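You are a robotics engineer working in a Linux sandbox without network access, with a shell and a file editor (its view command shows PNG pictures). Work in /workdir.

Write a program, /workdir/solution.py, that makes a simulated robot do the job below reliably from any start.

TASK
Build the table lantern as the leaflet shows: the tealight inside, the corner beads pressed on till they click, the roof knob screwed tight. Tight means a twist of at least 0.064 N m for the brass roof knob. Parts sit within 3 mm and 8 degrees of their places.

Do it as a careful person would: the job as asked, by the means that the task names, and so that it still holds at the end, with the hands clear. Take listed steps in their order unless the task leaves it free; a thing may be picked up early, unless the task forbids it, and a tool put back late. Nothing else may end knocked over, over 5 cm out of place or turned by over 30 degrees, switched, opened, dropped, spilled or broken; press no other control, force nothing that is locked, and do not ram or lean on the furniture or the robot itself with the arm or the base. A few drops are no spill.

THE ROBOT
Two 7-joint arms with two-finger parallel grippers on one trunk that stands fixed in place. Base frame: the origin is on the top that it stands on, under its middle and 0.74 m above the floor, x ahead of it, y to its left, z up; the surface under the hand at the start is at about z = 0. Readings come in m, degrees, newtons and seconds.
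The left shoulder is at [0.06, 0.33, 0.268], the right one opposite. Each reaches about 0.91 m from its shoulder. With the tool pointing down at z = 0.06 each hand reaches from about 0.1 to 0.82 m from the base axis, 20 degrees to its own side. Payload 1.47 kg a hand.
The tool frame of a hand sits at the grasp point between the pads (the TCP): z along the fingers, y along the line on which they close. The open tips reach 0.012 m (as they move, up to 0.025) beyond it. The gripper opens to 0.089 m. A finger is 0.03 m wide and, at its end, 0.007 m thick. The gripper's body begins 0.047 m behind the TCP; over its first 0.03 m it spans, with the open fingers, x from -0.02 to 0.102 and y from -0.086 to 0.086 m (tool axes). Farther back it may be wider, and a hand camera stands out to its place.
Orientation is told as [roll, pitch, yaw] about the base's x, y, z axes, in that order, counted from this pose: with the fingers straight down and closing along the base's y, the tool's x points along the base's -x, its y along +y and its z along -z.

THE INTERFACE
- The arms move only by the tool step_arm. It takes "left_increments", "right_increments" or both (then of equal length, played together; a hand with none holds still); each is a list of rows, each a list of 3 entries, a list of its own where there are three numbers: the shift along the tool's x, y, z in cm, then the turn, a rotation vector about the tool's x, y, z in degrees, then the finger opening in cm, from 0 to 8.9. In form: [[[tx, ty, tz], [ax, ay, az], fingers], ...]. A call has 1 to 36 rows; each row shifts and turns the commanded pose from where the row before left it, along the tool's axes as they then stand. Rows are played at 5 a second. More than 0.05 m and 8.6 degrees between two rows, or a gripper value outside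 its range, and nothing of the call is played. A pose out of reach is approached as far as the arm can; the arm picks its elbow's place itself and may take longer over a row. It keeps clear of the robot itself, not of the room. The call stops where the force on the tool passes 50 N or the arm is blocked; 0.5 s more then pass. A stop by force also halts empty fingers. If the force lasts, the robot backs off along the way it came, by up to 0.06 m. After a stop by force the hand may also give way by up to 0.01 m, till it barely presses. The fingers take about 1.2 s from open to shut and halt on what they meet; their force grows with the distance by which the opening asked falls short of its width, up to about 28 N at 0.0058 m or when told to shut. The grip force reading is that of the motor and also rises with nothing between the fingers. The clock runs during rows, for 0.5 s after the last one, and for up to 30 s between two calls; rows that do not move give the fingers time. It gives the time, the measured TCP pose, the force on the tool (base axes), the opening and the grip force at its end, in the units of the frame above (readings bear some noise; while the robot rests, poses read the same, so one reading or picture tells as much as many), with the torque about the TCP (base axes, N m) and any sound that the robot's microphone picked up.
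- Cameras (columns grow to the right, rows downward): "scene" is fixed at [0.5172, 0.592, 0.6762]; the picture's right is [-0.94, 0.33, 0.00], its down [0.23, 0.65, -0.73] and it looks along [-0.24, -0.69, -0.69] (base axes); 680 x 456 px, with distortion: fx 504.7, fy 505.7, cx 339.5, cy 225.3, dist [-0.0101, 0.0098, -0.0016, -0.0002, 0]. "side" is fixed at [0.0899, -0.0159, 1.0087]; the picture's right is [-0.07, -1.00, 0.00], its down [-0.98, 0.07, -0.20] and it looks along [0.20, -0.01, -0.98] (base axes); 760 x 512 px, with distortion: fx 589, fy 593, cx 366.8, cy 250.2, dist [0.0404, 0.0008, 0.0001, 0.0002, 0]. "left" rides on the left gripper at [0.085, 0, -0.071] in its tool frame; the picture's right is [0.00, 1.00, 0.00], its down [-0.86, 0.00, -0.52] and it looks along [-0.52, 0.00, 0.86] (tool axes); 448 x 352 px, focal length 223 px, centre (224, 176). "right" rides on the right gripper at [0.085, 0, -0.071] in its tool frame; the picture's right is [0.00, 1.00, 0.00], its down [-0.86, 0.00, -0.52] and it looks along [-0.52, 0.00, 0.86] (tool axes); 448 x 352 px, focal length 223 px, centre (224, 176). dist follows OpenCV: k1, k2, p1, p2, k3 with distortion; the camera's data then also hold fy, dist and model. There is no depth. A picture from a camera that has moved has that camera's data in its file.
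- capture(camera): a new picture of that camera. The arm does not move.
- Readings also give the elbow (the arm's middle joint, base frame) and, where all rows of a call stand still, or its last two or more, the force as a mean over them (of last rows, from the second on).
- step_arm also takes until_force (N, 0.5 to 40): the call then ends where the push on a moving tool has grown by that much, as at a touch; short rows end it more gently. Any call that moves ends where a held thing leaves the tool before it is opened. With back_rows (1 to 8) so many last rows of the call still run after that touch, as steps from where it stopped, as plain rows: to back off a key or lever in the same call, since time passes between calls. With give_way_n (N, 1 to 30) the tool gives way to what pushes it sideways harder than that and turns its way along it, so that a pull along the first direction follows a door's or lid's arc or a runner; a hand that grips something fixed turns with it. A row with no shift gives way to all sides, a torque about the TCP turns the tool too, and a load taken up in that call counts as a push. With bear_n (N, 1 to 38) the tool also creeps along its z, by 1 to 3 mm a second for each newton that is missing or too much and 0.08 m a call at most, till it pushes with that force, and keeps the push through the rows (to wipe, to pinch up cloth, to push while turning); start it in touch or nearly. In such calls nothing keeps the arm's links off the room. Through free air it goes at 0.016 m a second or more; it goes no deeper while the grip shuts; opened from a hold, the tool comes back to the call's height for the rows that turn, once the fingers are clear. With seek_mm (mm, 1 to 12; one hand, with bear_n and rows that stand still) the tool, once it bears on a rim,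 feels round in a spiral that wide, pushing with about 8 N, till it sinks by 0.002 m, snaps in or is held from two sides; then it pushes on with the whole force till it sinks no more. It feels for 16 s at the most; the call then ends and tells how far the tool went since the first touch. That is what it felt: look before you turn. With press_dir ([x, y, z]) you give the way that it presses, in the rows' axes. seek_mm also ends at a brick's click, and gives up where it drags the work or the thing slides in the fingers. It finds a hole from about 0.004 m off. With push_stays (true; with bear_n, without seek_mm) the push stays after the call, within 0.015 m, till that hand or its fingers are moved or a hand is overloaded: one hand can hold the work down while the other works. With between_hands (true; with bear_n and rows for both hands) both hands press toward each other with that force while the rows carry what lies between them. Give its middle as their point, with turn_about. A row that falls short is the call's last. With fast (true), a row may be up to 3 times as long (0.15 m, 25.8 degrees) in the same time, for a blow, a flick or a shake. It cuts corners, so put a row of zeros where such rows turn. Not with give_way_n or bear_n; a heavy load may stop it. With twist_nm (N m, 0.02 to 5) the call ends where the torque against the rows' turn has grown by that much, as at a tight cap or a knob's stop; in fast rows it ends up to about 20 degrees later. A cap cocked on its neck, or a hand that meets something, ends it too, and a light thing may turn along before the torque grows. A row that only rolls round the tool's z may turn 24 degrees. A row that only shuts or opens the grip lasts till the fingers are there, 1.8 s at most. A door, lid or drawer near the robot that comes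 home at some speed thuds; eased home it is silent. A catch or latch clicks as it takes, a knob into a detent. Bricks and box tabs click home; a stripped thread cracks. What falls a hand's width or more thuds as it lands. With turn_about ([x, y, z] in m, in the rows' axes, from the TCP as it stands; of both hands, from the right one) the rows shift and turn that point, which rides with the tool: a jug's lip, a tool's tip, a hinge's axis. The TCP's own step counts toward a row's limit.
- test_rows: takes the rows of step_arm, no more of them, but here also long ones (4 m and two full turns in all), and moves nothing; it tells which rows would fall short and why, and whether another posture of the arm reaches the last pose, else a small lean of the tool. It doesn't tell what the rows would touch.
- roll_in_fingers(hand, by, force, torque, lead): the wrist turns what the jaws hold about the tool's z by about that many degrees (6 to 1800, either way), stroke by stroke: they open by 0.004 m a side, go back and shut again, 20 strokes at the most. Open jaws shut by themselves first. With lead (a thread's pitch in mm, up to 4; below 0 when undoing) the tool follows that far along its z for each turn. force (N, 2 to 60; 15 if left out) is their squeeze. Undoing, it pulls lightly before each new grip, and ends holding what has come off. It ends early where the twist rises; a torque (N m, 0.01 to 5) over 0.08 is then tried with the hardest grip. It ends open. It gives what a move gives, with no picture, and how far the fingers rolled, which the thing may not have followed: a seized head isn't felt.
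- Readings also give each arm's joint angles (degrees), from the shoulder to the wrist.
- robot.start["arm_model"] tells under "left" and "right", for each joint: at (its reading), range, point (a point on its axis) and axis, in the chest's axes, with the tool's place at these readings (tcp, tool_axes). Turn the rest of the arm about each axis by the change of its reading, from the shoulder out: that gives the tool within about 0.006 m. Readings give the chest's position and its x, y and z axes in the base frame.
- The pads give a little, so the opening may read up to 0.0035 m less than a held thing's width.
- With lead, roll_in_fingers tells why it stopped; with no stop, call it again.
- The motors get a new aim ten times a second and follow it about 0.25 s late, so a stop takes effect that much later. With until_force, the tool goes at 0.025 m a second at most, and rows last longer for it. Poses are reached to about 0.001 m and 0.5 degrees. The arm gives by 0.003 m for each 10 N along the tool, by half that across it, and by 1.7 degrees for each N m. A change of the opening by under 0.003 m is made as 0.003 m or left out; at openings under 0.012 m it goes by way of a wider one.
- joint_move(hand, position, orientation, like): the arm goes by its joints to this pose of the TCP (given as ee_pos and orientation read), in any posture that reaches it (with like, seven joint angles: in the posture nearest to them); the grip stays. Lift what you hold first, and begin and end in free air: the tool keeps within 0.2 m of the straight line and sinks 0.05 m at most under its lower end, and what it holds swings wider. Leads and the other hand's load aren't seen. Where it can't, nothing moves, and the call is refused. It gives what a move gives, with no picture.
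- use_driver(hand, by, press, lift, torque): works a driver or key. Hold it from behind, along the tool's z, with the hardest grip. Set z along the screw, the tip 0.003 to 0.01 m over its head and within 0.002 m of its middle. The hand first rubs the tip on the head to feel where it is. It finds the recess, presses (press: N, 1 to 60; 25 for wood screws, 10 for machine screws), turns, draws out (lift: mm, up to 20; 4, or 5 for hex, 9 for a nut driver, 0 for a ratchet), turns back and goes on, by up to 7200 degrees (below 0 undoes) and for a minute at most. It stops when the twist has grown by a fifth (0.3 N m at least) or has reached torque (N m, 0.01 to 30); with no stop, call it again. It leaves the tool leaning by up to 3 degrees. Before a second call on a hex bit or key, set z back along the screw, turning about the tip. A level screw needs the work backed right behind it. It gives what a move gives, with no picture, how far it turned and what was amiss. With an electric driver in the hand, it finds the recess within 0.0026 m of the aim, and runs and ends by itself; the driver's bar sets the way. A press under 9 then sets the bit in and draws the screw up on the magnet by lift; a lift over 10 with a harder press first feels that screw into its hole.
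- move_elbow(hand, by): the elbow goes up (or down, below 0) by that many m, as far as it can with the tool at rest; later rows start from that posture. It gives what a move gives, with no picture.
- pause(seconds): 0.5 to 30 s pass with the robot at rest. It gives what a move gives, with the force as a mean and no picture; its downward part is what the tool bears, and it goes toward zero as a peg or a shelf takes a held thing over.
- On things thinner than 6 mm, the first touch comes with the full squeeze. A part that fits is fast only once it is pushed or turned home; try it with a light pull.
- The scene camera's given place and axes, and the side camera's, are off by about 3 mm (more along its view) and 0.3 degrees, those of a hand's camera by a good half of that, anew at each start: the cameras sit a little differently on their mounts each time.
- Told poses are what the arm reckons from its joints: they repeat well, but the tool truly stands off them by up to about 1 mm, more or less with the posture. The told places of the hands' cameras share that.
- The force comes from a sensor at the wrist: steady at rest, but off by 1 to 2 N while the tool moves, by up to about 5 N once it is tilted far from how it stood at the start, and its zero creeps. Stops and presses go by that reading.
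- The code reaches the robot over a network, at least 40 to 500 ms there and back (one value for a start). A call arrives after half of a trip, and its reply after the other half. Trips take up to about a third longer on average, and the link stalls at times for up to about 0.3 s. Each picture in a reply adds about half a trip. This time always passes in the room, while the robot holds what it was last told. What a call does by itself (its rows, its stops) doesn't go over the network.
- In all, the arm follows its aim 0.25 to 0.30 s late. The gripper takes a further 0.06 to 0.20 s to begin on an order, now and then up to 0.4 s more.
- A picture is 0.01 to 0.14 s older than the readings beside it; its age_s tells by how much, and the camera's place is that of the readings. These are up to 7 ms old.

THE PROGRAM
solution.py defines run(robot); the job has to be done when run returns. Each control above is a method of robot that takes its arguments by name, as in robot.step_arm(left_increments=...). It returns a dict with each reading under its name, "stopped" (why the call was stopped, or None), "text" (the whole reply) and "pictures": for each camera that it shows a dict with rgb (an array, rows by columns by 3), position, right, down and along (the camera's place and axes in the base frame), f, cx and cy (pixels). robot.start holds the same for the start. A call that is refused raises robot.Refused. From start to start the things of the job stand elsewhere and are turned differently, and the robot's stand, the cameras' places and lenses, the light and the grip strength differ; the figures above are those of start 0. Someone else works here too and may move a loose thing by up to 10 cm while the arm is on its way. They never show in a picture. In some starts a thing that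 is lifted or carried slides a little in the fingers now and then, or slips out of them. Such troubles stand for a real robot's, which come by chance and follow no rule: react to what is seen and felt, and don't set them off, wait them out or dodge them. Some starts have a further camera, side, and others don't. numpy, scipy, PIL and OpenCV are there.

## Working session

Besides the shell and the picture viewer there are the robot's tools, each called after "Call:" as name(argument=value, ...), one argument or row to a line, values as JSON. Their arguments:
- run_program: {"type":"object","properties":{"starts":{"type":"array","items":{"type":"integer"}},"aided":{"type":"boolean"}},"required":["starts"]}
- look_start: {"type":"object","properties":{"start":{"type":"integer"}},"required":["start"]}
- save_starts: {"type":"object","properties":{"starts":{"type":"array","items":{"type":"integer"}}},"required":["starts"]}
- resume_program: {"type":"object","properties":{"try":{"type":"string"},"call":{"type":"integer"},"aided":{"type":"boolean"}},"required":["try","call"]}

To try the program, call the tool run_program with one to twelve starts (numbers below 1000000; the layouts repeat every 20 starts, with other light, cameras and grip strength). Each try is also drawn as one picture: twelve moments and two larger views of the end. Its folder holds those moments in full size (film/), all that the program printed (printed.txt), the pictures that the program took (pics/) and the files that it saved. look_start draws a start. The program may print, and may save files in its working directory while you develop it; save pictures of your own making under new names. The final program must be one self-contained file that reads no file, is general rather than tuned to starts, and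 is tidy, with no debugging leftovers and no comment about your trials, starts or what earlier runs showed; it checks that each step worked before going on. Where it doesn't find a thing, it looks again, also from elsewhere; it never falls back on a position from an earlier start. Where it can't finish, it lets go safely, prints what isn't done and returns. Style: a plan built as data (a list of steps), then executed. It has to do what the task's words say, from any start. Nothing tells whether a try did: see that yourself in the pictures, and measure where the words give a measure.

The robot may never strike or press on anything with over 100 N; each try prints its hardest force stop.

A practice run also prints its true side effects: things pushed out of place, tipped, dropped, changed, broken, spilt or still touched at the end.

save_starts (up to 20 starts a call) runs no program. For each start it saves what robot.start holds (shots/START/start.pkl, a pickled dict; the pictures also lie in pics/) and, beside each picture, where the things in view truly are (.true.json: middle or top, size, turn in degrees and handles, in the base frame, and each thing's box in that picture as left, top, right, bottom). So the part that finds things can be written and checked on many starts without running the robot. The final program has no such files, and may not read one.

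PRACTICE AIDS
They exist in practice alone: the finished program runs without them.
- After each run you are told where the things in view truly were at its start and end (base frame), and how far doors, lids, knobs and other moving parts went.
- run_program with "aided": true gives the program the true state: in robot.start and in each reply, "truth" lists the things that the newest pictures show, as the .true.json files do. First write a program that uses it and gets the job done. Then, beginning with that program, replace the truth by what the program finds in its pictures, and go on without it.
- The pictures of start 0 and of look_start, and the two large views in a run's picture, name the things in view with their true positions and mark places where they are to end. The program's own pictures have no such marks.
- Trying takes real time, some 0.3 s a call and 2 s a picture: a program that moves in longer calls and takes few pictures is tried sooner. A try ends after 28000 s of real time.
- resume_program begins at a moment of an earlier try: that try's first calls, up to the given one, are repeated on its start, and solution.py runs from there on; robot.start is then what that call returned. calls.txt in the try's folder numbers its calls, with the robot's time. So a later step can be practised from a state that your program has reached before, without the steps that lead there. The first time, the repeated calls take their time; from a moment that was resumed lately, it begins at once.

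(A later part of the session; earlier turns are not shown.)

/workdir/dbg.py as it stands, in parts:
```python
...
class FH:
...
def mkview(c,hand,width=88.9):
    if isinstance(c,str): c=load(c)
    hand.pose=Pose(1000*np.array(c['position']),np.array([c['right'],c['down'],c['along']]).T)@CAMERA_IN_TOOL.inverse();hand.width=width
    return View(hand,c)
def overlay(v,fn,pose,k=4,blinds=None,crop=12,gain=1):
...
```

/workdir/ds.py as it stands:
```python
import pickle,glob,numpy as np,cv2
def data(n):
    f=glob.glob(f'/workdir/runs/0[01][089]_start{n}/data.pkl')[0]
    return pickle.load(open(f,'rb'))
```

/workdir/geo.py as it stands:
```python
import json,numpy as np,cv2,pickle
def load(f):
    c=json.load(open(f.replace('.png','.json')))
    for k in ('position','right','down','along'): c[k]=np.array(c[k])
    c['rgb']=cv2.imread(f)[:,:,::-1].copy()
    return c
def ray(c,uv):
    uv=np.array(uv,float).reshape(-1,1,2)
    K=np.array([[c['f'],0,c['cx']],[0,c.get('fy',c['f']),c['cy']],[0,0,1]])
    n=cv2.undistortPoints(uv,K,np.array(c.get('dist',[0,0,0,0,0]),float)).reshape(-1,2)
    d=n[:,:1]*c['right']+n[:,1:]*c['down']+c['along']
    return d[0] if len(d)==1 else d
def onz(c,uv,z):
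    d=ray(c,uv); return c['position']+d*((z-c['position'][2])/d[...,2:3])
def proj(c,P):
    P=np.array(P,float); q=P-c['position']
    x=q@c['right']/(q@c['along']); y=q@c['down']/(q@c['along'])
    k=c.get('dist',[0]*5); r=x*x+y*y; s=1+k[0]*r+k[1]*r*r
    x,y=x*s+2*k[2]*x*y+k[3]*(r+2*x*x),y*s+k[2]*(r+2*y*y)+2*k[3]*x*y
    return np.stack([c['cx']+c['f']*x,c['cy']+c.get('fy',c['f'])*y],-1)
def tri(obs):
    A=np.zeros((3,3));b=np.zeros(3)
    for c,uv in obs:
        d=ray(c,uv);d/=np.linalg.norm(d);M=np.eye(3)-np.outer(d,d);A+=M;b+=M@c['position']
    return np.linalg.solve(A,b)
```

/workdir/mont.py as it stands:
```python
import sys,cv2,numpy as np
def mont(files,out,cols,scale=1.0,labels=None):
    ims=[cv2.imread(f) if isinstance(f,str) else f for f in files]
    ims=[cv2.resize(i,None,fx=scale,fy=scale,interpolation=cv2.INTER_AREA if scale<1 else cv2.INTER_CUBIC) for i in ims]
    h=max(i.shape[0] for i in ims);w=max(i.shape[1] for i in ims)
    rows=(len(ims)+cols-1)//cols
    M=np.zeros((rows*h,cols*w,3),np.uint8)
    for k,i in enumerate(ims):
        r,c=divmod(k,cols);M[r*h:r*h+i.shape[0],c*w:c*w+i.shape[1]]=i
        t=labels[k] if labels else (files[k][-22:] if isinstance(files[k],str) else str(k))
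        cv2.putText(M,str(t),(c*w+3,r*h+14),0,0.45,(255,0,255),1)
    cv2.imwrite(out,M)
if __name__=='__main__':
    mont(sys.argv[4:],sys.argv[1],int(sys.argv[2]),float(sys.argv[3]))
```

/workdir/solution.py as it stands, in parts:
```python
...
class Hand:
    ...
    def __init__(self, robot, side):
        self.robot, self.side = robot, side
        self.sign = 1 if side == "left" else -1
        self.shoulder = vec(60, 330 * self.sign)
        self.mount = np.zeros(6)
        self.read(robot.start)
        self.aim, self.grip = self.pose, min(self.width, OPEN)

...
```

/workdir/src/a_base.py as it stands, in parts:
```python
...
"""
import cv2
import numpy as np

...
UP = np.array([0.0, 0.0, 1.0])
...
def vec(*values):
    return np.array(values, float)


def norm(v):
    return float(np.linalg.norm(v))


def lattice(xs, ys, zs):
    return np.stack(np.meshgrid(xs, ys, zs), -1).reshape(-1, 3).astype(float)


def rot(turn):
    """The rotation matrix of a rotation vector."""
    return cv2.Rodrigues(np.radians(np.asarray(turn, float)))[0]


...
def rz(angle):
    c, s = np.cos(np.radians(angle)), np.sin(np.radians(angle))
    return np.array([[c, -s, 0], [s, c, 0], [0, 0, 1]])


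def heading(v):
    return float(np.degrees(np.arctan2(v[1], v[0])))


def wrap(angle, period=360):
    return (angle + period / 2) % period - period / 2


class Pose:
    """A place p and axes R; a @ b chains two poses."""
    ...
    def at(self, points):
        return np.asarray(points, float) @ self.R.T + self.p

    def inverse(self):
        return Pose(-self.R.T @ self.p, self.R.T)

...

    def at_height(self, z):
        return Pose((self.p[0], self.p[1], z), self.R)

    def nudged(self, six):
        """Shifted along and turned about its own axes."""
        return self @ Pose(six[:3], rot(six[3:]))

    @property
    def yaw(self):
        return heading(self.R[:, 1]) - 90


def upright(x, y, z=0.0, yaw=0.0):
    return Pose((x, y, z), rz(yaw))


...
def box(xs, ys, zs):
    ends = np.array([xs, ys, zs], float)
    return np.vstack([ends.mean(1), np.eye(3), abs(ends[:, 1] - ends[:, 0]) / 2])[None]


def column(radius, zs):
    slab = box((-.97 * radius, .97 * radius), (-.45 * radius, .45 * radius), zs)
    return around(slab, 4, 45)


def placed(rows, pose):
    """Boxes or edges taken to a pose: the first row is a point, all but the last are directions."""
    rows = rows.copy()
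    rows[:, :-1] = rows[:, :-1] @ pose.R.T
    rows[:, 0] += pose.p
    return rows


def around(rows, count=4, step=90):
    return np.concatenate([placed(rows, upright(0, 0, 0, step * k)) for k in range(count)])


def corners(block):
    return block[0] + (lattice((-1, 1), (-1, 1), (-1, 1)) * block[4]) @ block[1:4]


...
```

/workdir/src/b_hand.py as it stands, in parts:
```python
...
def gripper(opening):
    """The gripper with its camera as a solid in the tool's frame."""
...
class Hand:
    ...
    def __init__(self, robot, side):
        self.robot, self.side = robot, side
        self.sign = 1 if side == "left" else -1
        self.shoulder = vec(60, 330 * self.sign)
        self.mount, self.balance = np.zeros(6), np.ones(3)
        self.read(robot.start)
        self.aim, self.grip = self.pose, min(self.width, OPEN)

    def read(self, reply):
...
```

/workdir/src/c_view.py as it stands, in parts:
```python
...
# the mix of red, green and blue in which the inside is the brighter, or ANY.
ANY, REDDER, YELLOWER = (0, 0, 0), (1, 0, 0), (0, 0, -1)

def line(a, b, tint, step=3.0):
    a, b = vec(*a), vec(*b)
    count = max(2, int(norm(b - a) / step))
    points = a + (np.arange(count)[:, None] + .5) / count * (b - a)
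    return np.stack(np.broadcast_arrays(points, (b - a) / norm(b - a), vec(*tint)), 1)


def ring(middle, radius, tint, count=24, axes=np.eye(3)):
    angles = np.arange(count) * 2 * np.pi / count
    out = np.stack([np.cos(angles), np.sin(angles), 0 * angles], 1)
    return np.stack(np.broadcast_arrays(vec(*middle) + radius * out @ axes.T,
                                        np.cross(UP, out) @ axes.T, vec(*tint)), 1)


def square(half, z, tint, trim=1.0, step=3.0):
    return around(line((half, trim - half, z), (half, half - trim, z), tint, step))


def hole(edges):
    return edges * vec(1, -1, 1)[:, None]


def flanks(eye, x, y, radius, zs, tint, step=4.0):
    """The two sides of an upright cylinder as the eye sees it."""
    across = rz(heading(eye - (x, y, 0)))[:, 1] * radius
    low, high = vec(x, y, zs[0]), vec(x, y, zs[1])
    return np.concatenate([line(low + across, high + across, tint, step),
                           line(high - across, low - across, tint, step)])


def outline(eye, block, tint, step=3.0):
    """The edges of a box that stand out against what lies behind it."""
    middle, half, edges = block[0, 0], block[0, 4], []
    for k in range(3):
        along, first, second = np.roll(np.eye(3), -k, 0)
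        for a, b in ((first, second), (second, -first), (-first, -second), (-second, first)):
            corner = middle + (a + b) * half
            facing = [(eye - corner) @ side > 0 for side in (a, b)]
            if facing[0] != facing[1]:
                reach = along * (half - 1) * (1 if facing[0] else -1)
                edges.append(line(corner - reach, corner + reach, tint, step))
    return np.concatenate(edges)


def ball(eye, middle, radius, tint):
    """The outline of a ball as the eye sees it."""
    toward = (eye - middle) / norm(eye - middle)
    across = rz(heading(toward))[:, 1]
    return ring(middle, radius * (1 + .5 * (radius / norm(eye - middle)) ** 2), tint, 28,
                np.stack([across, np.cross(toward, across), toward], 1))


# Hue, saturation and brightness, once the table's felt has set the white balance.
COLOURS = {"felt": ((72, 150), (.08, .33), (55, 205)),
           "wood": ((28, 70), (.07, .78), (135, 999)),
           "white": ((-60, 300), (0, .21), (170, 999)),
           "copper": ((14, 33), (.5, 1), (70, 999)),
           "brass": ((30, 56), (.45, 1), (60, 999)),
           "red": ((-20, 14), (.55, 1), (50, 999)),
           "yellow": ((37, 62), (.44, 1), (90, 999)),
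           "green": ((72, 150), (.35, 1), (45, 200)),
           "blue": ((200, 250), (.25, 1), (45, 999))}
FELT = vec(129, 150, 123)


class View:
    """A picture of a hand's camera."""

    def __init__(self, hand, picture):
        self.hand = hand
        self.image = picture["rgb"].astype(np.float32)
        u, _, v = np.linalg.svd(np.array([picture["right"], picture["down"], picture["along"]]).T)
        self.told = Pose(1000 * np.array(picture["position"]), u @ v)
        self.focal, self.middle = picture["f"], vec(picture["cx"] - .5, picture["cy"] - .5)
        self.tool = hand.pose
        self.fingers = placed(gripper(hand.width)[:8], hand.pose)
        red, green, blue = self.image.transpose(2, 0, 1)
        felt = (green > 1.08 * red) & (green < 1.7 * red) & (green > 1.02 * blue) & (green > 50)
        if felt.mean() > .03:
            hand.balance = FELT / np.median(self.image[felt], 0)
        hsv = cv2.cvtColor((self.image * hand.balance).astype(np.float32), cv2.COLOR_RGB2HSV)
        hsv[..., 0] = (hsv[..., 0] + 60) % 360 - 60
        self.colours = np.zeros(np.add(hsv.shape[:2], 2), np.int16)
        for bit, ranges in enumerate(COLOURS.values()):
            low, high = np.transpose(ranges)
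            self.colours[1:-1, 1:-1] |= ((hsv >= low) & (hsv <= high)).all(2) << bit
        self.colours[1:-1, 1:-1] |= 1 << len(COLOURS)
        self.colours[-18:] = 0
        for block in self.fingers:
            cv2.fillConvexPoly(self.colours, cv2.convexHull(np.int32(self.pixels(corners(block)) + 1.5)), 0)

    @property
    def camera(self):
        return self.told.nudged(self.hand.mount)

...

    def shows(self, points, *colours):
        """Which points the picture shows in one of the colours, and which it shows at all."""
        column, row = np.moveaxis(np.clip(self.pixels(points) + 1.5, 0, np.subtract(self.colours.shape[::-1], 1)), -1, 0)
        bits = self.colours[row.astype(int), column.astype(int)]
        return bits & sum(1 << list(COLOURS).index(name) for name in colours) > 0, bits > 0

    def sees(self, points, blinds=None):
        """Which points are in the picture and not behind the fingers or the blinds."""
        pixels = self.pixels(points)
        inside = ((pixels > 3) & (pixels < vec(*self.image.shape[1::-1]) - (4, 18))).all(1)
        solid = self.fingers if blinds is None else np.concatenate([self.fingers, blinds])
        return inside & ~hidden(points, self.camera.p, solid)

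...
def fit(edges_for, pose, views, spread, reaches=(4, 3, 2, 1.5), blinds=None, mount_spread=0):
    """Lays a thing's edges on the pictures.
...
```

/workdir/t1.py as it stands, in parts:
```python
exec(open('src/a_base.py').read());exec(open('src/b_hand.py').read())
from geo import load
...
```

```bash
cd /workdir; python - <<'E'
s=open('src/c_view.py').read()
a=s.index('# Hue, saturation');b=s.index('    @property\n    def camera')
s=s[:a]+'''# Hue, saturation and brightness, once the table's felt has set the white balance.
COLOURS = {"felt": ((72, 160), (.1, .34), (50, 225)),
           "wood": ((28, 70), (.07, .78), (135, 999)),
           "white": ((-60, 300), (0, .22), (160, 999)),
           "copper": ((14, 33), (.5, 1), (70, 999)),
           "brass": ((30, 58), (.45, 1), (50, 999)),
           "red": ((-20, 14), (.55, 1), (50, 999)),
           "yellow": ((37, 62), (.44, 1), (90, 999)),
           "green": ((72, 150), (.35, 1), (45, 200)),
           "blue": ((200, 250), (.25, 1), (45, 999)),
           "any": ((-60, 300), (0, 1), (0, 9999))}
FELT = vec(128, 150, 123)
TABLE = lattice(np.arange(-40, 720, 4), np.arange(-680, 440, 4), 0)


class View:
    """A picture of a hand's camera."""

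    def __init__(self, hand, picture):
        self.hand = hand
        self.image = picture["rgb"].astype(np.float32)
        u, _, v = np.linalg.svd(np.array([picture["right"], picture["down"], picture["along"]]).T)
        self.told = Pose(1000 * np.array(picture["position"]), u @ v)
        self.focal, self.middle = picture["f"], vec(picture["cx"] - .5, picture["cy"] - .5)
        self.tool = hand.pose
        self.fingers = placed(gripper(hand.width)[:8], hand.pose)

    @functools.cached_property
    def colours(self):
        """For each pixel one bit per colour; no bit on the border and on the gripper."""
        image = cv2.GaussianBlur(self.image, (3, 3), .6) + 1
        shown = np.zeros(image.shape[:2], np.uint8)
        shown[1:-18, 1:-1] = 1
        for block in self.fingers:
            cv2.fillConvexPoly(shown, cv2.convexHull(np.int32(self.pixels(corners(block)) + .5)), 0)
        spots = self.spots(TABLE)
        table = np.vstack([image[spots][shown[spots] > 0], FELT])
        greenness = table[:, 1] / table[:, 0]
        felt = np.median(table[greenness >= np.percentile(greenness, 60)], 0)
        hsv = cv2.cvtColor(np.float32(image * FELT / felt), cv2.COLOR_RGB2HSV)
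        hsv[..., 0] = (hsv[..., 0] + 60) % 360 - 60
        bits = sum(((hsv >= np.transpose(limits)[0]) & (hsv <= np.transpose(limits)[1])).all(2) << bit
                   for bit, limits in enumerate(COLOURS.values()))
        return np.where(bits & 1, bits_of("felt any"), bits) * shown

'''+s[b:]
a=s.index('    def shows(');b=s.index('    def sees(')
s=s[:a]+'''    def spots(self, points):
        """The rows and columns of the pixels nearest to the points."""
        pixels = np.clip(self.pixels(points) + .5, 0, vec(*self.image.shape[1::-1]) - 1).astype(int)
        return pixels[..., 1], pixels[..., 0]

    def shows(self, points, colours):
        """Which points the picture shows in one of the colours, and which it shows at all."""
        bits = self.colours[self.spots(points)]
        return bits & bits_of(colours) > 0, bits > 0

'''+s[b:]
s=s.replace('''class View:''','''def bits_of(colours):
    return sum(1 << list(COLOURS).index(name) for name in colours.split())


class View:''').replace("TABLE = lattice(np.arange(-40, 720, 4), np.arange(-680, 440, 4), 0)\n\n\n","TABLE = lattice(np.arange(-40, 720, 4), np.arange(-680, 440, 4), 0)\n\n\n")
open('src/c_view.py','w').write(s)
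s=open('src/a_base.py').read()
s=s.replace("import cv2\n","import functools\n\nimport cv2\n")
open('src/a_base.py','w').write(s)
s=open('src/b_hand.py').read()
s=s.replace("self.mount, self.balance = np.zeros(6), np.ones(3)\n","self.mount = np.zeros(6)\n")
open('src/b_hand.py','w').write(s)
E
cat > t13.py <<'E'
exec(open('dbg.py').read())
from ds import data
import sys
class K:
    def __init__(s,name,rest,period,radius,signs): s.name,s.rest,s.period,s.radius,s.signs=name,rest,period,radius,signs
def rim(r,z,n=16): return ring((0,0,z),r,ANY,n)[:,0]
def sq(h,z,step=20): return square(h,z,ANY,0,step)[:,0]
def disc(r,z): return np.vstack([rim(r,z,8),rim(r/2,z,4)])
SL=Pose((0,0,0),rot((0,-56,0)))
KINDS=[K('base',0,90,69,[(lattice((-62,-20,20,62),(-62,-20,20,62),18),'wood white',1),(sq(77,14),'felt',1)]),
 K('frame',14,90,64,[(np.vstack([sq(46,9,30),sq(58,9)]),'wood white',1),(lattice((-25,0,25),(-25,0,25),9),'wood white felt',0),(sq(72,9),'wood white',0)]),
 K('roof',0,90,47,[(np.vstack([sq(39,12),sq(25,25,25)]),'copper',1),(sq(55,7),'felt',1)]),
 K('dish',0,0,22,[(disc(17,10),'brass',1),(rim(30,7),'felt',1)]),
 K('tealight',0,0,19,[(disc(14,17),'white',1),(rim(27,10),'felt',1)]),
 K('knob',0,0,10,[(disc(5,8),'brass',1),(rim(16,8),'felt',1)]),
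 K('bead',0,0,8,[(disc(4,7),'white wood',1),(rim(14,7),'felt',1)]),
 K('post',12,0,12,[(lattice((-4,4),(-4,4),(25,50,75,96)),'wood brass',1),(rim(21,100),'wood brass',0)]),
]+[K(c,4,180,10,[(np.vstack([lattice((-37,37),0,(25,55,88)),lattice((-18,0,18),0,(88,))]),c,1),(np.vstack([lattice((-52,52),0,(25,55,88)),lattice((-30,0,30),0,105)]),c,0)]) for c in('red','yellow','green','blue')]
def likeness(kind,places,yaw,views):
    scores,carved,seen=[],0,0
    for view in views:
        score=1
        for k,(points,colours,wanted) in enumerate(kind.signs):
            P=places[:,None]+points@rz(yaw).T
            has,shown=view.shows(P,colours)
            score=score*((has==wanted)&shown).sum(1)/np.maximum(shown.sum(1),.8*len(points))
            if k==0:
                carved=np.maximum(carved,view.shows(P,'felt')[0].mean(1));seen=seen+shown.mean(1)
        scores.append(score)
    scores=np.array(scores)
    return (scores.max(0)+scores.sum(0)/np.maximum(seen,1))/2*(1-carved)
def search(kind,views,count):
    places=TABLE+kind.rest*UP
    points,colours,_=kind.signs[0]
    if kind.period==0: probe=points
    else: probe=points[::3]
    keep=0
    for v in views: keep=np.maximum(keep,v.shows(places[:,None]+probe,colours)[0].mean(1))
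    places=places[keep>.25]
    best=[]
    yaws=np.arange(0,max(kind.period,1),7.5)
    S=np.array([likeness(kind,places,y,views) for y in yaws])
    y=yaws[S.argmax(0)];S=S.max(0)
    out=[]
    for _ in range(count):
        if not len(S):break
        k=S.argmax();d=np.linalg.norm(places-places[k],axis=1)
        w=np.maximum(S-.85*S[k],0)*(d<10)+1e-9*(d==0)
        out.append((upright(*(w@places/w.sum()),y[k]),S[k]));S=np.where(d<max(2*kind.radius,25),-1,S)
    return out,len(places)
names=sys.argv[1].split(',')
for n in range(20,40):
    o,t=data(n);H={'left':FH(),'right':FH()};V=[mkview(c,H[s]) for tag,s,c in o if tag=='survey']
    for v in V:v.colours
    s=f'{n} '
    for kind in KINDS:
        if kind.name not in names: continue
        c={'bead':4,'post':4}.get(kind.name,1);t0=time.time()
        res,m=search(kind,V,c+1);T=[x for x in t if kind.name in x['name'].split() and (kind.name!='tealight' or x['name']=='tealight')]
        s+=f'{kind.name}[{time.time()-t0:.1f}s] '
        for p,sc in res:
            if T:
                x=min(T,key=lambda x:norm(vec(*x['centre'][:2])*1000-p.p[:2]));s+='%.2f(%.0f%s) '%(sc,norm(vec(*x['centre'][:2])*1000-p.p[:2]),'/%.0f'%wrap(p.yaw-x['yaw'],kind.period) if kind.period else '')
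            else: s+='%.2f(%.0f,%.0f) '%(sc,*p.p[:2])
    print(s,flush=True)
E
python t13.py dish,tealight,knob,bead,post
```

```text
20 dish[0.3s] 0.75(3) 0.40(503) tealight[0.4s] 1.00(2) 0.52(147) knob[0.5s] 0.86(259,-359) 0.39(305,368) bead[0.7s] 1.00(3) 1.00(2) 0.97(66) 0.89(365) 0.88(3) post[0.6s] 0.80(4) 0.71(2) 0.70(397) 0.67(219) 0.66(276) 
21 dish[0.4s] 0.67(2) 0.38(499) tealight[0.6s] 0.93(1) 0.68(268) knob[0.3s] 0.90(104,-87) 0.37(404,86) bead[0.8s] 1.00(1) 1.00(173) 1.00(2) 1.00(151) 1.00(2) post[1.2s] 0.80(4) 0.69(526) 0.67(135) 0.67(388) 0.66(211) 
22 dish[0.4s] 0.90(1) 0.36(630) tealight[0.6s] 1.00(2) 0.48(705) knob[0.2s] 0.88(218,-216) 0.48(125,-192) bead[0.7s] 1.00(2) 1.00(64) 1.00(2) 1.00(2) 0.98(89) post[0.9s] 0.81(2) 0.76(3) 0.71(60) 0.68(352) 0.65(324) 
23 dish[0.3s] 0.67(1) 0.44(247) tealight[0.3s] 0.98(4) 0.83(109) knob[0.3s] 0.68(267,-488) 0.41(410,-39) bead[0.4s] 1.00(5) 1.00(243) 1.00(1) 1.00(3) 0.88(342) post[0.6s] 0.80(3) 0.78(4) 0.70(3) 0.70(455) 0.69(95) 
24 dish[0.2s] 0.70(5) 0.31(435) tealight[0.3s] 0.96(3) 0.60(910) knob[0.2s] 0.69(148,-609) 0.41(460,-632) bead[0.4s] 1.00(1) 0.99(3) 0.90(79) 0.71(4) 0.70(259) post[0.6s] 0.84(5) 0.81(3) 0.80(4) 0.75(381) 0.75(340) 
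25 dish[0.4s] 0.77(2) 0.40(239) tealight[0.3s] 1.00(1) 0.61(311) knob[0.2s] 0.89(225,-148) 0.42(432,-46) bead[0.4s] 1.00(321) 1.00(2) 1.00(2) 0.97(2) 0.97(294) post[0.7s] 0.78(2) 0.75(3) 0.72(7) 0.70(5) 0.67(490) 
26 dish[0.3s] 0.68(3) 0.42(217) tealight[0.5s] 0.99(1) 0.49(493) knob[0.4s] 0.95(350,-183) 0.41(408,-52) bead[0.5s] 1.00(3) 1.00(1) 1.00(56) 0.98(2) 0.87(67) post[0.9s] 0.81(3) 0.69(6) 0.69(3) 0.67(391) 0.66(7) 
27 dish[0.3s] 0.77(4) 0.35(97) tealight[0.3s] 1.00(2) 0.51(429) knob[0.2s] 0.93(241,13) 0.42(344,-72) bead[0.6s] 1.00(197) 1.00(2) 1.00(1) 1.00(2) 0.99(147) post[0.7s] 0.80(8) 0.73(3) 0.73(4) 0.68(446) 0.67(98) 
28 dish[0.3s] 0.67(9) 0.36(222) tealight[0.3s] 1.00(6) 0.56(301) knob[0.5s] 0.76(211,-227) 0.38(438,-537) bead[0.7s] 1.00(7) 1.00(112) 0.93(3) 0.82(136) 0.80(1) post[0.7s] 0.82(1) 0.80(1) 0.78(1) 0.77(3) 0.76(344) 
29 dish[0.2s] 0.69(5) 0.37(635) tealight[0.5s] 1.00(4) 0.49(133) knob[0.5s] 0.90(466,-8) 0.38(200,-298) bead[0.8s] 1.00(4) 1.00(223) 0.99(3) 0.97(5) 0.94(259) post[1.2s] 0.86(2) 0.86(3) 0.73(4) 0.70(215) 0.69(132) 
30 dish[0.3s] 0.62(3) 0.40(109) tealight[0.4s] 1.00(1) 0.72(212) knob[0.2s] 0.92(499,-77) 0.41(408,-84) bead[0.8s] 1.00(0) 1.00(3) 1.00(96) 0.98(2) 0.91(53) post[1.0s] 0.73(6) 0.70(10) 0.66(405) 0.65(5) 0.64(183) 
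31 dish[0.3s] 0.94(3) 0.36(653) tealight[0.3s] 1.00(2) 0.51(224) knob[0.2s] 0.96(341,15) 0.48(316,-279) bead[0.6s] 1.00(2) 1.00(1) 1.00(197) 1.00(7) 0.82(183) post[1.2s] 0.81(4) 0.67(412) 0.66(205) 0.66(285) 0.66(3) 
32 dish[0.5s] 0.97(3) 0.42(293) tealight[0.7s] 0.98(2) 0.52(190) knob[0.4s] 0.79(242,-131) 0.44(8,-187) bead[0.9s] 1.00(1) 1.00(2) 0.98(257) 0.93(178) 0.90(1) post[1.2s] 0.88(2) 0.80(438) 0.70(469) 0.70(8) 0.69(4) 
33 dish[0.4s] 0.87(4) 0.35(339) tealight[0.4s] 1.00(3) 0.52(141) knob[0.3s] 0.77(307,-276) 0.49(28,-91) bead[0.7s] 1.00(2) 1.00(57) 1.00(3) 0.97(2) 0.92(80) post[1.2s] 0.83(3) 0.79(8) 0.69(421) 0.66(148) 0.66(6) 
34 dish[0.2s] 0.97(2) 0.34(210) tealight[0.3s] 0.86(1) 0.56(720) knob[0.2s] 0.91(108,-81) 0.55(355,-232) bead[0.4s] 1.00(131) 1.00(3) 1.00(4) 1.00(1) 0.96(228) post[0.6s] 0.71(127) 0.69(319) 0.68(107) 0.67(10) 0.67(9) 
35 dish[0.2s] 0.44(2) 0.41(169) tealight[0.3s] 1.00(2) 0.52(120) knob[0.2s] 0.70(576,-318) 0.38(200,-91) bead[0.4s] 1.00(1) 1.00(3) 1.00(67) 1.00(3) 0.86(298) post[0.6s] 0.80(2) 0.73(3) 0.73(5) 0.71(32) 0.70(407) 
36 dish[0.2s] 0.90(1) 0.34(325) tealight[0.3s] 0.95(2) 0.56(291) knob[0.2s] 0.73(534,-646) 0.46(292,-527) bead[0.3s] 1.00(127) 0.99(2) 0.99(2) 0.81(1) 0.69(393) post[0.5s] 0.82(188) 0.81(338) 0.78(2) 0.77(3) 0.75(4) 
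37 dish[0.2s] 0.57(5) 0.34(620) tealight[0.3s] 1.00(2) 0.53(245) knob[0.2s] 0.95(339,-217) 0.32(514,270) bead[0.4s] 1.00(241) 1.00(2) 1.00(4) 0.99(3) 0.84(235) post[0.6s] 0.80(3) 0.76(516) 0.68(416) 0.67(155) 0.67(9) 
38 dish[0.2s] 0.94(2) 0.26(252) tealight[0.3s] 1.00(0) 0.55(289) knob[0.2s] 0.84(306,-240) 0.48(101,-33) bead[0.4s] 1.00(75) 1.00(1) 1.00(1) 1.00(1) 0.82(153) post[0.7s] 0.82(100) 0.81(2) 0.65(183) 0.65(426) 0.64(6) 
39 dish[0.3s] 0.83(0) 0.42(249) tealight[0.3s] 1.00(4) 0.53(295) knob[0.2s] 0.84(274,109) 0.43(151,-85) bead[0.4s] 0.99(4) 0.99(200) 0.98(4) 0.92(0) 0.81(90) post[0.7s] 0.80(3) 0.73(2) 0.72(2) 0.67(200) 0.66(99) 
```

```bash
cd /workdir; python - <<'E'
s=open('src/c_view.py').read()
s=s.replace('''def outline(eye''','''def drum(eye, radius, height, tint):
    """The outline of an upright cylinder as the eye sees it."""
    top, foot = ring((0, 0, height), radius, tint, 40), ring((0, 0, 0), radius, tint, 40)
    near = (eye - foot[:, 0]) @ foot[:, 0].T
    return np.where(near.diagonal()[:, None, None] > 0, foot, top)


def outline(eye''').replace('''    near = (eye - foot[:, 0]) @ foot[:, 0].T
    return np.where(near.diagonal()[:, None, None] > 0, foot, top)''','''    return np.where(foot[:, :1] @ eye[:, None] > radius ** 2, foot, top)''')
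s=s.replace("ANY, REDDER, YELLOWER = (0, 0, 0), (1, 0, 0), (0, 0, -1)","ANY, REDDER, YELLOWER, WHITER = (0, 0, 0), (1, 0, 0), (0, 0, -1), (.5, 0, .5)\nBRASSY, COPPERY = (1, 0, -1), (1, -1, 0)")
open('src/c_view.py','w').write(s)
E
cat > src/d_parts.py <<'E'


# ---------------------------------------------------------------- the parts

# A part's frame lies in the middle of its underside, with z up.
ROD, ROD_TOP, BASE_TOP = 50.0, 132.0, 18.0
CORNERS = [(ROD, ROD), (-ROD, ROD), (-ROD, -ROD), (ROD, -ROD)]


@dataclass(frozen=True)
class Grip:
    """Where the finger tips go, the width that they meet there and the turns about z that will do."""
    tips: tuple
    width: float
    opening: float
    turns: tuple = (0,)


@dataclass(eq=False)
class Kind:
    """A sort of part. A sign is points, colours and whether the points show them; the first sign lies on the part."""
    name: str
    solid: np.ndarray
    edges: Callable
    signs: list
    grip: Grip = None
    symmetry: float = 0    # the least turn that leaves it the same; 0 for a round part
    rest: float = 0        # how high it stands when it is laid out


def slab(half, zs):
    return box((-half, half), (-half, half), zs)


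def on_ring(radius, z, count=16):
    return ring((0, 0, z), radius, ANY, count)[:, 0]


def on_disc(radius, z):
    return np.vstack([on_ring(radius, z, 8), on_ring(radius / 2, z, 4)])


def on_square(half, z, step=20):
    return square(half, z, ANY, 0, step)[:, 0]


def base_edges(eye):
    recess = placed(hole(square(10.8, BASE_TOP, REDDER, 2.5)), upright(ROD, ROD))
    rods = [flanks(eye, x, y, 2, (30, ROD_TOP - 6), YELLOWER) for x, y in CORNERS]
    return np.concatenate([square(69, BASE_TOP, REDDER, 7), around(recess),
                           hole(ring((0, 0, BASE_TOP), 23.4, REDDER, 36))] + rods)


def post_edges(eye):
    """A post's grooves face -x and -y."""
    z = 100
    plain = line((10, -9, z), (10, 9, z), ANY, 1.5)
    grooved = np.concatenate([line((-10, a, z), (-10, b, z), ANY, 1.2) for a, b in ((9, 3), (-3, -9))]
                             + [line((-9, 2, z), (-7, 2, z), ANY, .7), line((-7, -2, z), (-9, -2, z), ANY, .7),
                                line((-6, 1, z), (-6, -1, z), ANY, .7)])
    sides = outline(eye, POST.solid, ANY, 6)
    return np.concatenate([around(np.concatenate([plain, grooved]), 2), hole(ring((0, 0, z), 2.4, REDDER, 16)),
                           sides[sides[:, 0, 2] < z - .1]])


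def frame_edges(eye):
    return np.concatenate([square(64, 9, REDDER, 6), hole(square(40, 9, REDDER, 4)),
                           around(hole(ring((ROD, ROD, 9), 2.5, REDDER, 12)))])


def roof_edges(eye):
    eave = [line((47, -34, 7.3), (47, 34, 7.3), COPPERY), line((46, 36, 7.3), (36, 46, 7.3), COPPERY, 2)]
    return np.concatenate([around(np.concatenate(eave)), ring((0, 0, 50), 12, ANY)])


def panel(colour):
    pane = box((-43.5, 43.5), (-1.5, 1.5), (0, 95))
    return Kind(colour + " panel", pane, lambda eye: outline(eye, pane, ANY),
                [(np.vstack([lattice((-37, 37), 0, (25, 55, 88)), lattice((-18, 0, 18), 0, 88)]), colour, True),
                 (np.vstack([lattice((-52, 52), 0, (25, 55, 88)), lattice((-30, 0, 30), 0, 105)]), colour, False)],
                Grip((0, 0, 71), 3, 30), symmetry=180, rest=4)


BASE = Kind("base", np.concatenate([slab(69, (0, BASE_TOP)), around(box((48, 52), (48, 52), (0, ROD_TOP)))]),
            base_edges,
            [(lattice((-62, -20, 20, 62), (-62, -20, 20, 62), BASE_TOP), "wood white", True),
             (on_square(77, 14), "felt", True)], symmetry=90)
DISH = Kind("dish", column(22.5, (0, 14)), lambda eye: drum(eye, 22.5, 14, BRASSY),
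            [(on_disc(17, 10), "brass wood white", True), (on_ring(20, 12), "brass", True),
             (on_ring(29, 7), "felt", True)], Grip((0, 0, 5.5), 45, 62))
TEALIGHT = Kind("tealight", column(19, (0, 17)), lambda eye: drum(eye, 19, 17, WHITER),
                [(on_disc(15, 17), "white", True), (on_ring(26, 10), "felt", True)], Grip((0, 0, 12), 38, 56))
POST = Kind("post", slab(10, (0, 100)), post_edges,
            [(lattice((-5, 5), (-5, 5), (25, 50, 75, 96)), "wood brass", True),
             (on_square(16, 100, 8), "wood brass", False)],
            Grip((0, 0, 73), 20, 36, (0, 90, 180, 270)), symmetry=360, rest=12)
RED, YELLOW, GREEN, BLUE = map(panel, ("red", "yellow", "green", "blue"))
FRAME = Kind("frame", around(box((40, 64), (-40, 64), (0, 9))), frame_edges,
             [(np.vstack([on_square(46, 9, 30), on_square(58, 9)]), "wood white", True),
              (lattice((-25, 0, 25), (-25, 0, 25), 9), "wood white", False), (on_square(72, 9), "wood white", False)],
             Grip((52, 0, 1.5), 24, 44, (90, 270)), symmetry=90, rest=14)
BEAD = Kind("bead", column(8, (0, 15)), lambda eye: ball(eye, vec(0, 0, 7), 8.5, WHITER),
            [(on_disc(5, 7), "white wood", True), (on_ring(13, 7), "felt", True)], Grip((0, 0, 1.5), 16, 32))
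ROOF = Kind("roof", np.concatenate([around(box((-47, 47), (-35, 35), (0, 10)), 2), slab(34, (10, 20)),
                                    slab(23, (20, 30)), column(12, (30, 50)), slab(2, (50, 58))]), roof_edges,
            [(np.vstack([on_square(39, 12), on_square(25, 25, 25)]), "copper", True), (on_square(55, 7), "felt", True)],
            Grip((0, 0, 37), 24, 44, (0, 30, 60)), symmetry=90)
KNOB = Kind("knob", column(9.5, (0, 17.5)), lambda eye: ball(eye, vec(0, 0, 8), 9.6, BRASSY),
            [(on_disc(6, 8), "brass", True), (on_ring(15, 8), "felt", True)], Grip((0, 0, 2), 19.5, 36))

# The leaflet leans away from its lower edge.
LEAN = Pose(R=rot((0, -56, 0)))
LEAFLET = Kind("leaflet", placed(box((0, 297), (-210, 210), (-6, 0)), LEAN),
               lambda eye: placed(outline(LEAN.inverse().at(eye), box((0, 297), (-210, 210), (-1, 0)), WHITER, 10), LEAN),
               [(LEAN.at(np.vstack([lattice(8, np.linspace(-200, 200, 21), 0), lattice((40, 80), (-200, 200), 0)])),
                 "white wood", True), (lattice(-6, np.linspace(-200, 200, 21), 0), "white wood", False),
                (LEAN.at(lattice((10, 30, 50), (-220, 220), 0)), "felt", True)], symmetry=360)
E
sed -i 's/^import functools$/import functools\nfrom collections.abc import Callable\nfrom dataclasses import dataclass/' src/a_base.py
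cat > src/e_find.py <<'E'


# ---------------------------------------------------------------- finding by colour

def likeness(kind, places, yaw, views):
    """How well the pictures show the kind's signs at each place; felt seen through it speaks against."""
    scores, sightings, see_through = [], 0, 0
    for view in views:
        score = 1
        for points, colours, wanted in kind.signs:
            has, shown = view.shows(places[:, None] + points @ rz(yaw).T, colours)
            score = score * ((has == wanted) & shown).sum(1) / np.maximum(shown.sum(1), .8 * len(points))
        felt, shown = view.shows(places[:, None] + kind.signs[0][0] @ rz(yaw).T, "felt")
        scores.append(score)
        sightings, see_through = sightings + shown.mean(1), np.maximum(see_through, felt.mean(1))
    return (np.max(scores, 0) + np.sum(scores, 0) / np.maximum(sightings, 1)) / 2 * (1 - see_through)


def candidates(kind, views, places, most):
    """The poses at which the pictures show the kind's colours best, each with its likeness."""
    points, colours, _ = kind.signs[0]
    places = places + kind.rest * UP
    places = places[np.max([view.shows(places[:, None] + points[::3], colours)[0].mean(1) for view in views], 0) > .2]
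    yaws = np.arange(0, {0: 1, 360: 90}.get(kind.symmetry, kind.symmetry), 7.5)
    scores = np.array([likeness(kind, places, yaw, views) for yaw in yaws])
    yaws, scores = yaws[scores.argmax(0)], scores.max(0)
    for _ in range(most):
        if not (scores > .2).any():
            return
        best = scores.argmax()
        distance = np.linalg.norm(places - places[best], axis=1)
        weight = np.maximum(scores - .85 * scores[best], 0) * (distance < 10)
        yield upright(*(weight @ places / weight.sum()), yaws[best]), scores[best]
        scores[distance < 22] = 0
E
cat > t13.py <<'E'
exec(open('dbg.py').read())
from ds import data
import sys
KINDS=[BASE,FRAME,ROOF,DISH,TEALIGHT,KNOB,BEAD,POST,RED,YELLOW,GREEN,BLUE]
names=sys.argv[1].split(',')
for n in range(20,40):
    o,t=data(n);H={'left':FH(),'right':FH()};V=[mkview(c,H[s]) for tag,s,c in o if tag=='survey']
    for v in V:v.colours
    s=f'{n} '
    for kind in KINDS:
        nm=kind.name.split()[0]
        if nm not in names: continue
        c={'bead':5,'post':5}.get(nm,1);t0=time.time()
        T=[x for x in t if nm in x['name'].split() and (nm!='tealight' or x['name']=='tealight')]
        s+=f'{nm} '
        for p,sc in candidates(kind,V,TABLE,c+1):
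            sh=[fit(kind.edges,p,[v],(4,4,0,0,0,5 if kind.symmetry else 0),(3,2,1.5))[1] for v in V]
            s+='%.2f*%.2f'%(sc,max(sh))
            if T:
                x=min(T,key=lambda x:norm(vec(*x['centre'][:2])*1000-p.p[:2]));s+='(%.0f%s) '%(norm(vec(*x['centre'][:2])*1000-p.p[:2]),'/%.0f'%wrap(p.yaw-x['yaw'],min(kind.symmetry,90)) if kind.symmetry else '')
            else: s+='(%.0f,%.0f) '%(*p.p[:2],)
    print(s,flush=True)
E
time python t13.py bead,post
```

```text
20 bead 0.87*1.00(3) 0.87*1.00(2) 0.84*1.00(66) 0.83*0.36(365) 0.64*1.00(2) 0.54*0.61(250) post 0.78*0.67(2/-42) 0.76*0.54(48/-28) 0.69*0.34(406/25) 0.68*0.43(164/-5) 0.67*0.47(131/-35) 0.67*0.68(1/40) 
21 bead 1.00*1.00(1) 1.00*1.00(1) 1.00*1.00(149) 0.98*1.00(3) 0.85*0.32(173) 0.52*0.54(122) post 0.80*0.82(2/-6) 0.75*0.00(527/16) 0.72*0.36(134/8) 0.71*0.00(509/31) 0.70*0.35(391/31) 0.67*0.33(120/-14) 
22 bead 1.00*1.00(1) 1.00*1.00(63) 1.00*1.00(0) 1.00*1.00(2) 0.81*0.46(89) 0.55*0.21(513) post 0.80*0.71(2/-18) 0.77*0.95(1/4) 0.76*0.38(58/12) 0.66*0.28(162/-26) 0.64*0.47(358/42) 0.64*0.43(220/19) 
23 bead 1.00*1.00(4) 1.00*1.00(2) 0.98*1.00(243) 0.98*1.00(3) 0.67*0.46(342) 0.54*0.61(526) post 0.79*0.93(3/-2) 0.78*0.92(2/6) 0.73*0.37(94/-16) 0.72*0.28(119/-24) 0.72*0.89(4/6) 0.70*0.53(2/28) 
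24 bead 1.00*1.00(1) 0.98*1.00(2) 0.89*1.00(80) 0.71*1.00(2) 0.53*0.57(261) 0.52*0.43(244) post 0.83*0.96(1/-2) 0.78*0.86(3/-17) 0.76*0.35(337/-40) 0.75*0.76(2/36) 0.75*0.45(124/-32) 0.73*0.95(2/13) 
25 bead 1.00*1.00(319) 1.00*1.00(0) 1.00*1.00(2) 0.97*1.00(2) 0.85*0.46(295) 0.53*0.57(212) post 0.75*0.96(4/11) 0.75*0.79(2/-12) 0.75*0.12(489/-19) 0.71*0.23(91/-4) 0.69*0.65(3/34) 0.69*0.21(499/-42) 
26 bead 1.00*1.00(2) 1.00*1.00(1) 1.00*1.00(57) 0.97*1.00(3) 0.75*0.43(68) 0.56*0.71(312) post 0.80*0.91(3/-6) 0.71*0.85(2/24) 0.70*0.88(3/24) 0.66*0.32(404/8) 0.66*0.52(5/-44) 0.63*0.89(266/-29) 
27 bead 1.00*1.00(197) 1.00*1.00(3) 1.00*1.00(1) 1.00*0.93(4) 0.86*0.29(147) 0.52*0.43(251) post 0.80*0.38(15/18) 0.73*0.91(3/18) 0.69*0.55(9/-20) 0.69*0.20(451/32) 0.67*0.26(99/-12) 0.66*0.50(3/40) 
28 bead 1.00*1.00(7) 1.00*1.00(111) 0.82*1.00(3) 0.79*1.00(0) 0.70*0.61(136) 0.59*0.57(116) post 0.81*0.99(1/2) 0.78*0.59(2/32) 0.76*0.92(4/2) 0.76*0.88(1/17) 0.75*0.25(287/24) 0.75*0.32(309/-28) 
29 bead 1.00*1.00(4) 0.99*1.00(224) 0.98*1.00(5) 0.82*1.00(5) 0.69*0.36(260) 0.62*0.75(557) post 0.83*0.69(2/-21) 0.82*0.99(4/2) 0.76*0.00(449/-6) 0.76*0.30(131/2) 0.72*0.56(4/32) 0.70*0.16(187/16) 
30 bead 0.98*1.00(4) 0.90*1.00(0) 0.88*1.00(1) 0.80*1.00(96) 0.77*0.50(53) 0.52*0.50(155) post 0.72*0.56(9/30) 0.67*0.50(9/37) 0.67*0.55(181/-16) 0.66*0.72(5/22) 0.65*0.30(434/-30) 0.62*0.62(398/-8) 
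31 bead 1.00*1.00(2) 1.00*1.00(196) 1.00*1.00(6) 0.90*1.00(2) 0.67*0.43(183) 0.61*0.54(160) post 0.75*0.66(5/-31) 0.67*0.14(527/-16) 0.66*0.57(2/-8) 0.63*0.51(400/22) 0.62*0.46(246/29) 0.60*0.44(424/29) 
32 bead 0.98*1.00(1) 0.98*1.00(2) 0.96*1.00(257) 0.81*1.00(2) 0.75*0.39(177) 0.62*0.79(455) post 0.85*0.61(11/-10) 0.76*0.35(429/-17) 0.75*0.33(323/36) 0.73*0.32(186/36) 0.71*0.34(463/-2) 0.71*0.49(17/6) 
33 bead 1.00*1.00(3) 1.00*1.00(2) 0.85*1.00(2) 0.80*1.00(57) 0.74*0.32(80) 0.55*0.25(575) post 0.83*0.79(2/-12) 0.72*0.39(157/26) 0.71*0.88(3/18) 0.68*0.06(483/-34) 0.66*0.33(427/11) 0.65*0.38(296/4) 
34 bead 1.00*1.00(130) 1.00*1.00(3) 1.00*1.00(3) 1.00*1.00(2) 0.84*0.36(228) 0.55*0.75(241) post 0.71*0.24(125/22) 0.70*0.50(65/0) 0.70*0.36(257/8) 0.69*0.67(9/-15) 0.66*0.22(146/30) 0.66*0.20(104/15) 
35 bead 1.00*1.00(3) 0.97*1.00(3) 0.90*1.00(2) 0.88*1.00(70) 0.69*0.32(300) 0.54*0.64(171) post 0.74*0.32(36/-8) 0.73*0.58(5/-38) 0.72*0.60(9/-30) 0.72*0.43(104/-15) 0.69*0.84(0/8) 0.67*0.37(94/-45) 
36 bead 1.00*1.00(126) 0.90*1.00(3) 0.89*1.00(2) 0.81*1.00(2) 0.61*0.46(393) 0.59*0.71(492) post 0.82*0.34(188/34) 0.81*0.15(336/34) 0.77*0.42(1/-40) 0.77*0.40(396/-26) 0.76*0.51(4/42) 0.73*0.85(5/12) 
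37 bead 1.00*1.00(240) 1.00*1.00(3) 1.00*1.00(5) 0.79*0.39(234) 0.79*1.00(3) 0.77*0.64(319) post 0.82*0.03(518/-1) 0.78*0.64(2/-24) 0.75*0.12(510/-38) 0.69*0.47(156/-1) 0.66*0.51(7/44) 0.65*0.30(425/36) 
38 bead 1.00*1.00(75) 1.00*1.00(2) 1.00*1.00(1) 1.00*1.00(2) 0.69*0.50(151) 0.57*0.64(148) post 0.84*0.85(0/-10) 0.76*0.36(99/42) 0.69*0.00(500/42) 0.65*0.34(203/-18) 0.63*0.38(185/34) 0.62*0.52(214/27) 
39 bead 0.98*1.00(4) 0.97*1.00(3) 0.96*1.00(201) 0.86*1.00(2) 0.78*0.46(90) 0.56*0.54(133) post 0.80*0.71(2/-22) 0.76*0.25(130/-36) 0.75*0.61(76/24) 0.73*0.95(3/8) 0.71*0.50(92/-36) 0.69*0.73(2/24) 
real	2m17.597s
user	1m46.662s
sys	0m16.903s
```

```bash
cd /workdir; python - <<'E'
s=open('src/d_parts.py').read()
s=s.replace('''# The leaflet leans''','''# The posts come in a row on a dark board.
PEGS = lattice((-81, -27, 27, 81), 0, POST.rest)
BOARD = box((-103, 103), (-27, 27), (0, POST.rest))
RACK = Kind("post rack", BOARD,
            lambda eye: np.concatenate([outline(eye, BOARD, ANY, 6)]
                                       + [placed(square(10, 100, REDDER), Pose(peg)) for peg in PEGS]),
            [(np.vstack([lattice(np.linspace(-98, 98, 9), (-21, 21), POST.rest)]), "any", True),
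             (np.vstack([PEGS + z * UP for z in (20, 45, 70, 95)]), "wood brass", True),
             (np.vstack([lattice(np.linspace(-98, 98, 9), (-35, 35), 6), lattice((-111, 111), (-18, 0, 18), 6)]), "felt", True)],
            symmetry=180)

# The leaflet leans''')
s=s.replace('''            [(np.vstack([lattice(np.linspace(-98, 98, 9), (-21, 21), POST.rest)]), "any", True),
             (np.vstack([PEGS + z * UP for z in (20, 45, 70, 95)]), "wood brass", True),
''','''            [(np.vstack([PEGS + z * UP for z in (20, 45, 70, 95)]), "wood brass", True),
             (lattice(np.linspace(-98, 98, 9), (-21, 21), POST.rest), "felt wood white", False),
''')
open('src/d_parts.py','w').write(s)
E
cat > t14.py <<'E'
exec(open('dbg.py').read())
from ds import data
import sys
ims=[]
for n in range(20,40):
    o,t=data(n);H={'left':FH(),'right':FH()};V=[mkview(c,H[s]) for tag,s,c in o if tag=='survey']
    P=np.array([x['centre'] for x in t if 'post' in x['name']])*1000;P=P[np.argsort(P[:,1])];T=upright(*P.mean(0)[:2],0,heading(P[-1]-P[0]))
    t0=time.time();s=f'{n} '
    for p,sc in candidates(RACK,V,TABLE[::2],3):
        F=[fit(RACK.edges,p,[v],(4,4,0,0,0,5),(4,3,2,1.5)) for v in V];q,sh=max(F,key=lambda f:f[1])
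        s+='%.2f*%.2f(%.0f/%.0f->%.0f/%.0f) '%(sc,sh,norm((p.p-T.p)[:2]),wrap(p.yaw-T.yaw,180),norm((q.p-T.p)[:2]),wrap(q.yaw-T.yaw,180))
    print(s,'%.1fs'%(time.time()-t0),flush=True)
    if n<26:
        v=[mkview(c,FH()) for tag,s,c in o if tag=='post'][0];q,sh=fit(RACK.edges,T,[v],(4,4,0,0,0,2),(4,3,2,1.5));ims.append(overlay(v,RACK.edges,q,3))
mont(ims,'v/a.png',3)
E
time python t14.py
```

```text
20 0.54*0.77(5/3->2/-0) 0.23*0.48(60/3->54/3) 0.21*0.58(51/3->55/-0)  12.4s
21 0.49*0.69(2/0->5/-0) 0.24*0.40(22/0->22/1) 0.22*0.52(50/0->55/-0)  13.3s
22 0.42*0.83(3/4->1/1) 0.23*0.53(58/4->55/2)  11.6s
23 0.45*0.55(9/-1->9/-1) 0.21*0.56(50/6->53/2)  9.8s
24 0.54*0.78(3/-2->2/-1) 0.23*0.24(469/5->465/7) 0.21*0.45(50/5->55/2)  8.8s
25 0.47*1.00(7/4->4/2) 0.22*0.46(30/-4->38/-1) 0.21*0.35(27/-4->28/-3)  11.4s
26 0.46*0.69(6/1->1/0) 0.28*0.47(20/1->16/0) 0.21*0.42(50/8->52/8)  11.4s
27 0.44*0.73(10/2->4/1) 0.24*0.49(52/2->56/1) 0.23*0.46(14/2->10/0)  11.8s
28 0.46*0.69(1/2->5/1) 0.22*0.47(50/-6->52/-2) 0.21*0.88(47/9->47/11)  9.8s
29 0.46*0.73(7/1->2/0) 0.23*0.43(54/-6->55/-6)  10.9s
30 0.46*0.76(4/0->6/0) 0.27*0.48(62/8->59/6) 0.25*0.42(27/0->21/2)  13.0s
31 0.44*0.75(12/-1->11/-1) 0.26*0.48(26/-1->27/-2) 0.22*0.54(48/6->53/4)  12.7s
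32 0.80*0.65(11/-2->2/-0) 0.57*0.51(19/-2->14/0) 0.29*0.46(72/-2->69/0)  12.3s
33 0.33*0.41(46/-4->46/-2) 0.33*0.50(22/-4->20/-3) 0.22*0.30(72/-4->69/-2)  11.5s
34 0.40*0.62(6/0->5/-0) 0.23*0.40(57/8->50/5)  13.6s
35 0.51*0.68(1/-0->3/0) 0.27*0.51(58/7->54/2) 0.25*0.57(57/-0->52/0)  10.3s
36 0.45*0.79(6/-3->5/-1) 0.27*0.35(547/-10->546/-8) 0.25*0.49(50/5->52/2)  9.4s
37 0.48*0.77(10/-0->4/0) 0.24*0.61(59/-0->58/0) 0.20*0.46(15/-0->17/0)  11.6s
38 0.51*0.65(6/-3->4/0) 0.23*0.30(83/-3->85/-3) 0.21*0.44(51/-3->59/-5)  10.2s
39 0.49*0.78(4/1->2/0) 0.27*0.52(20/1->15/1) 0.23*0.59(47/-6->51/-1)  10.6s
real	3m47.298s
user	2m52.511s
sys	0m32.364s
```

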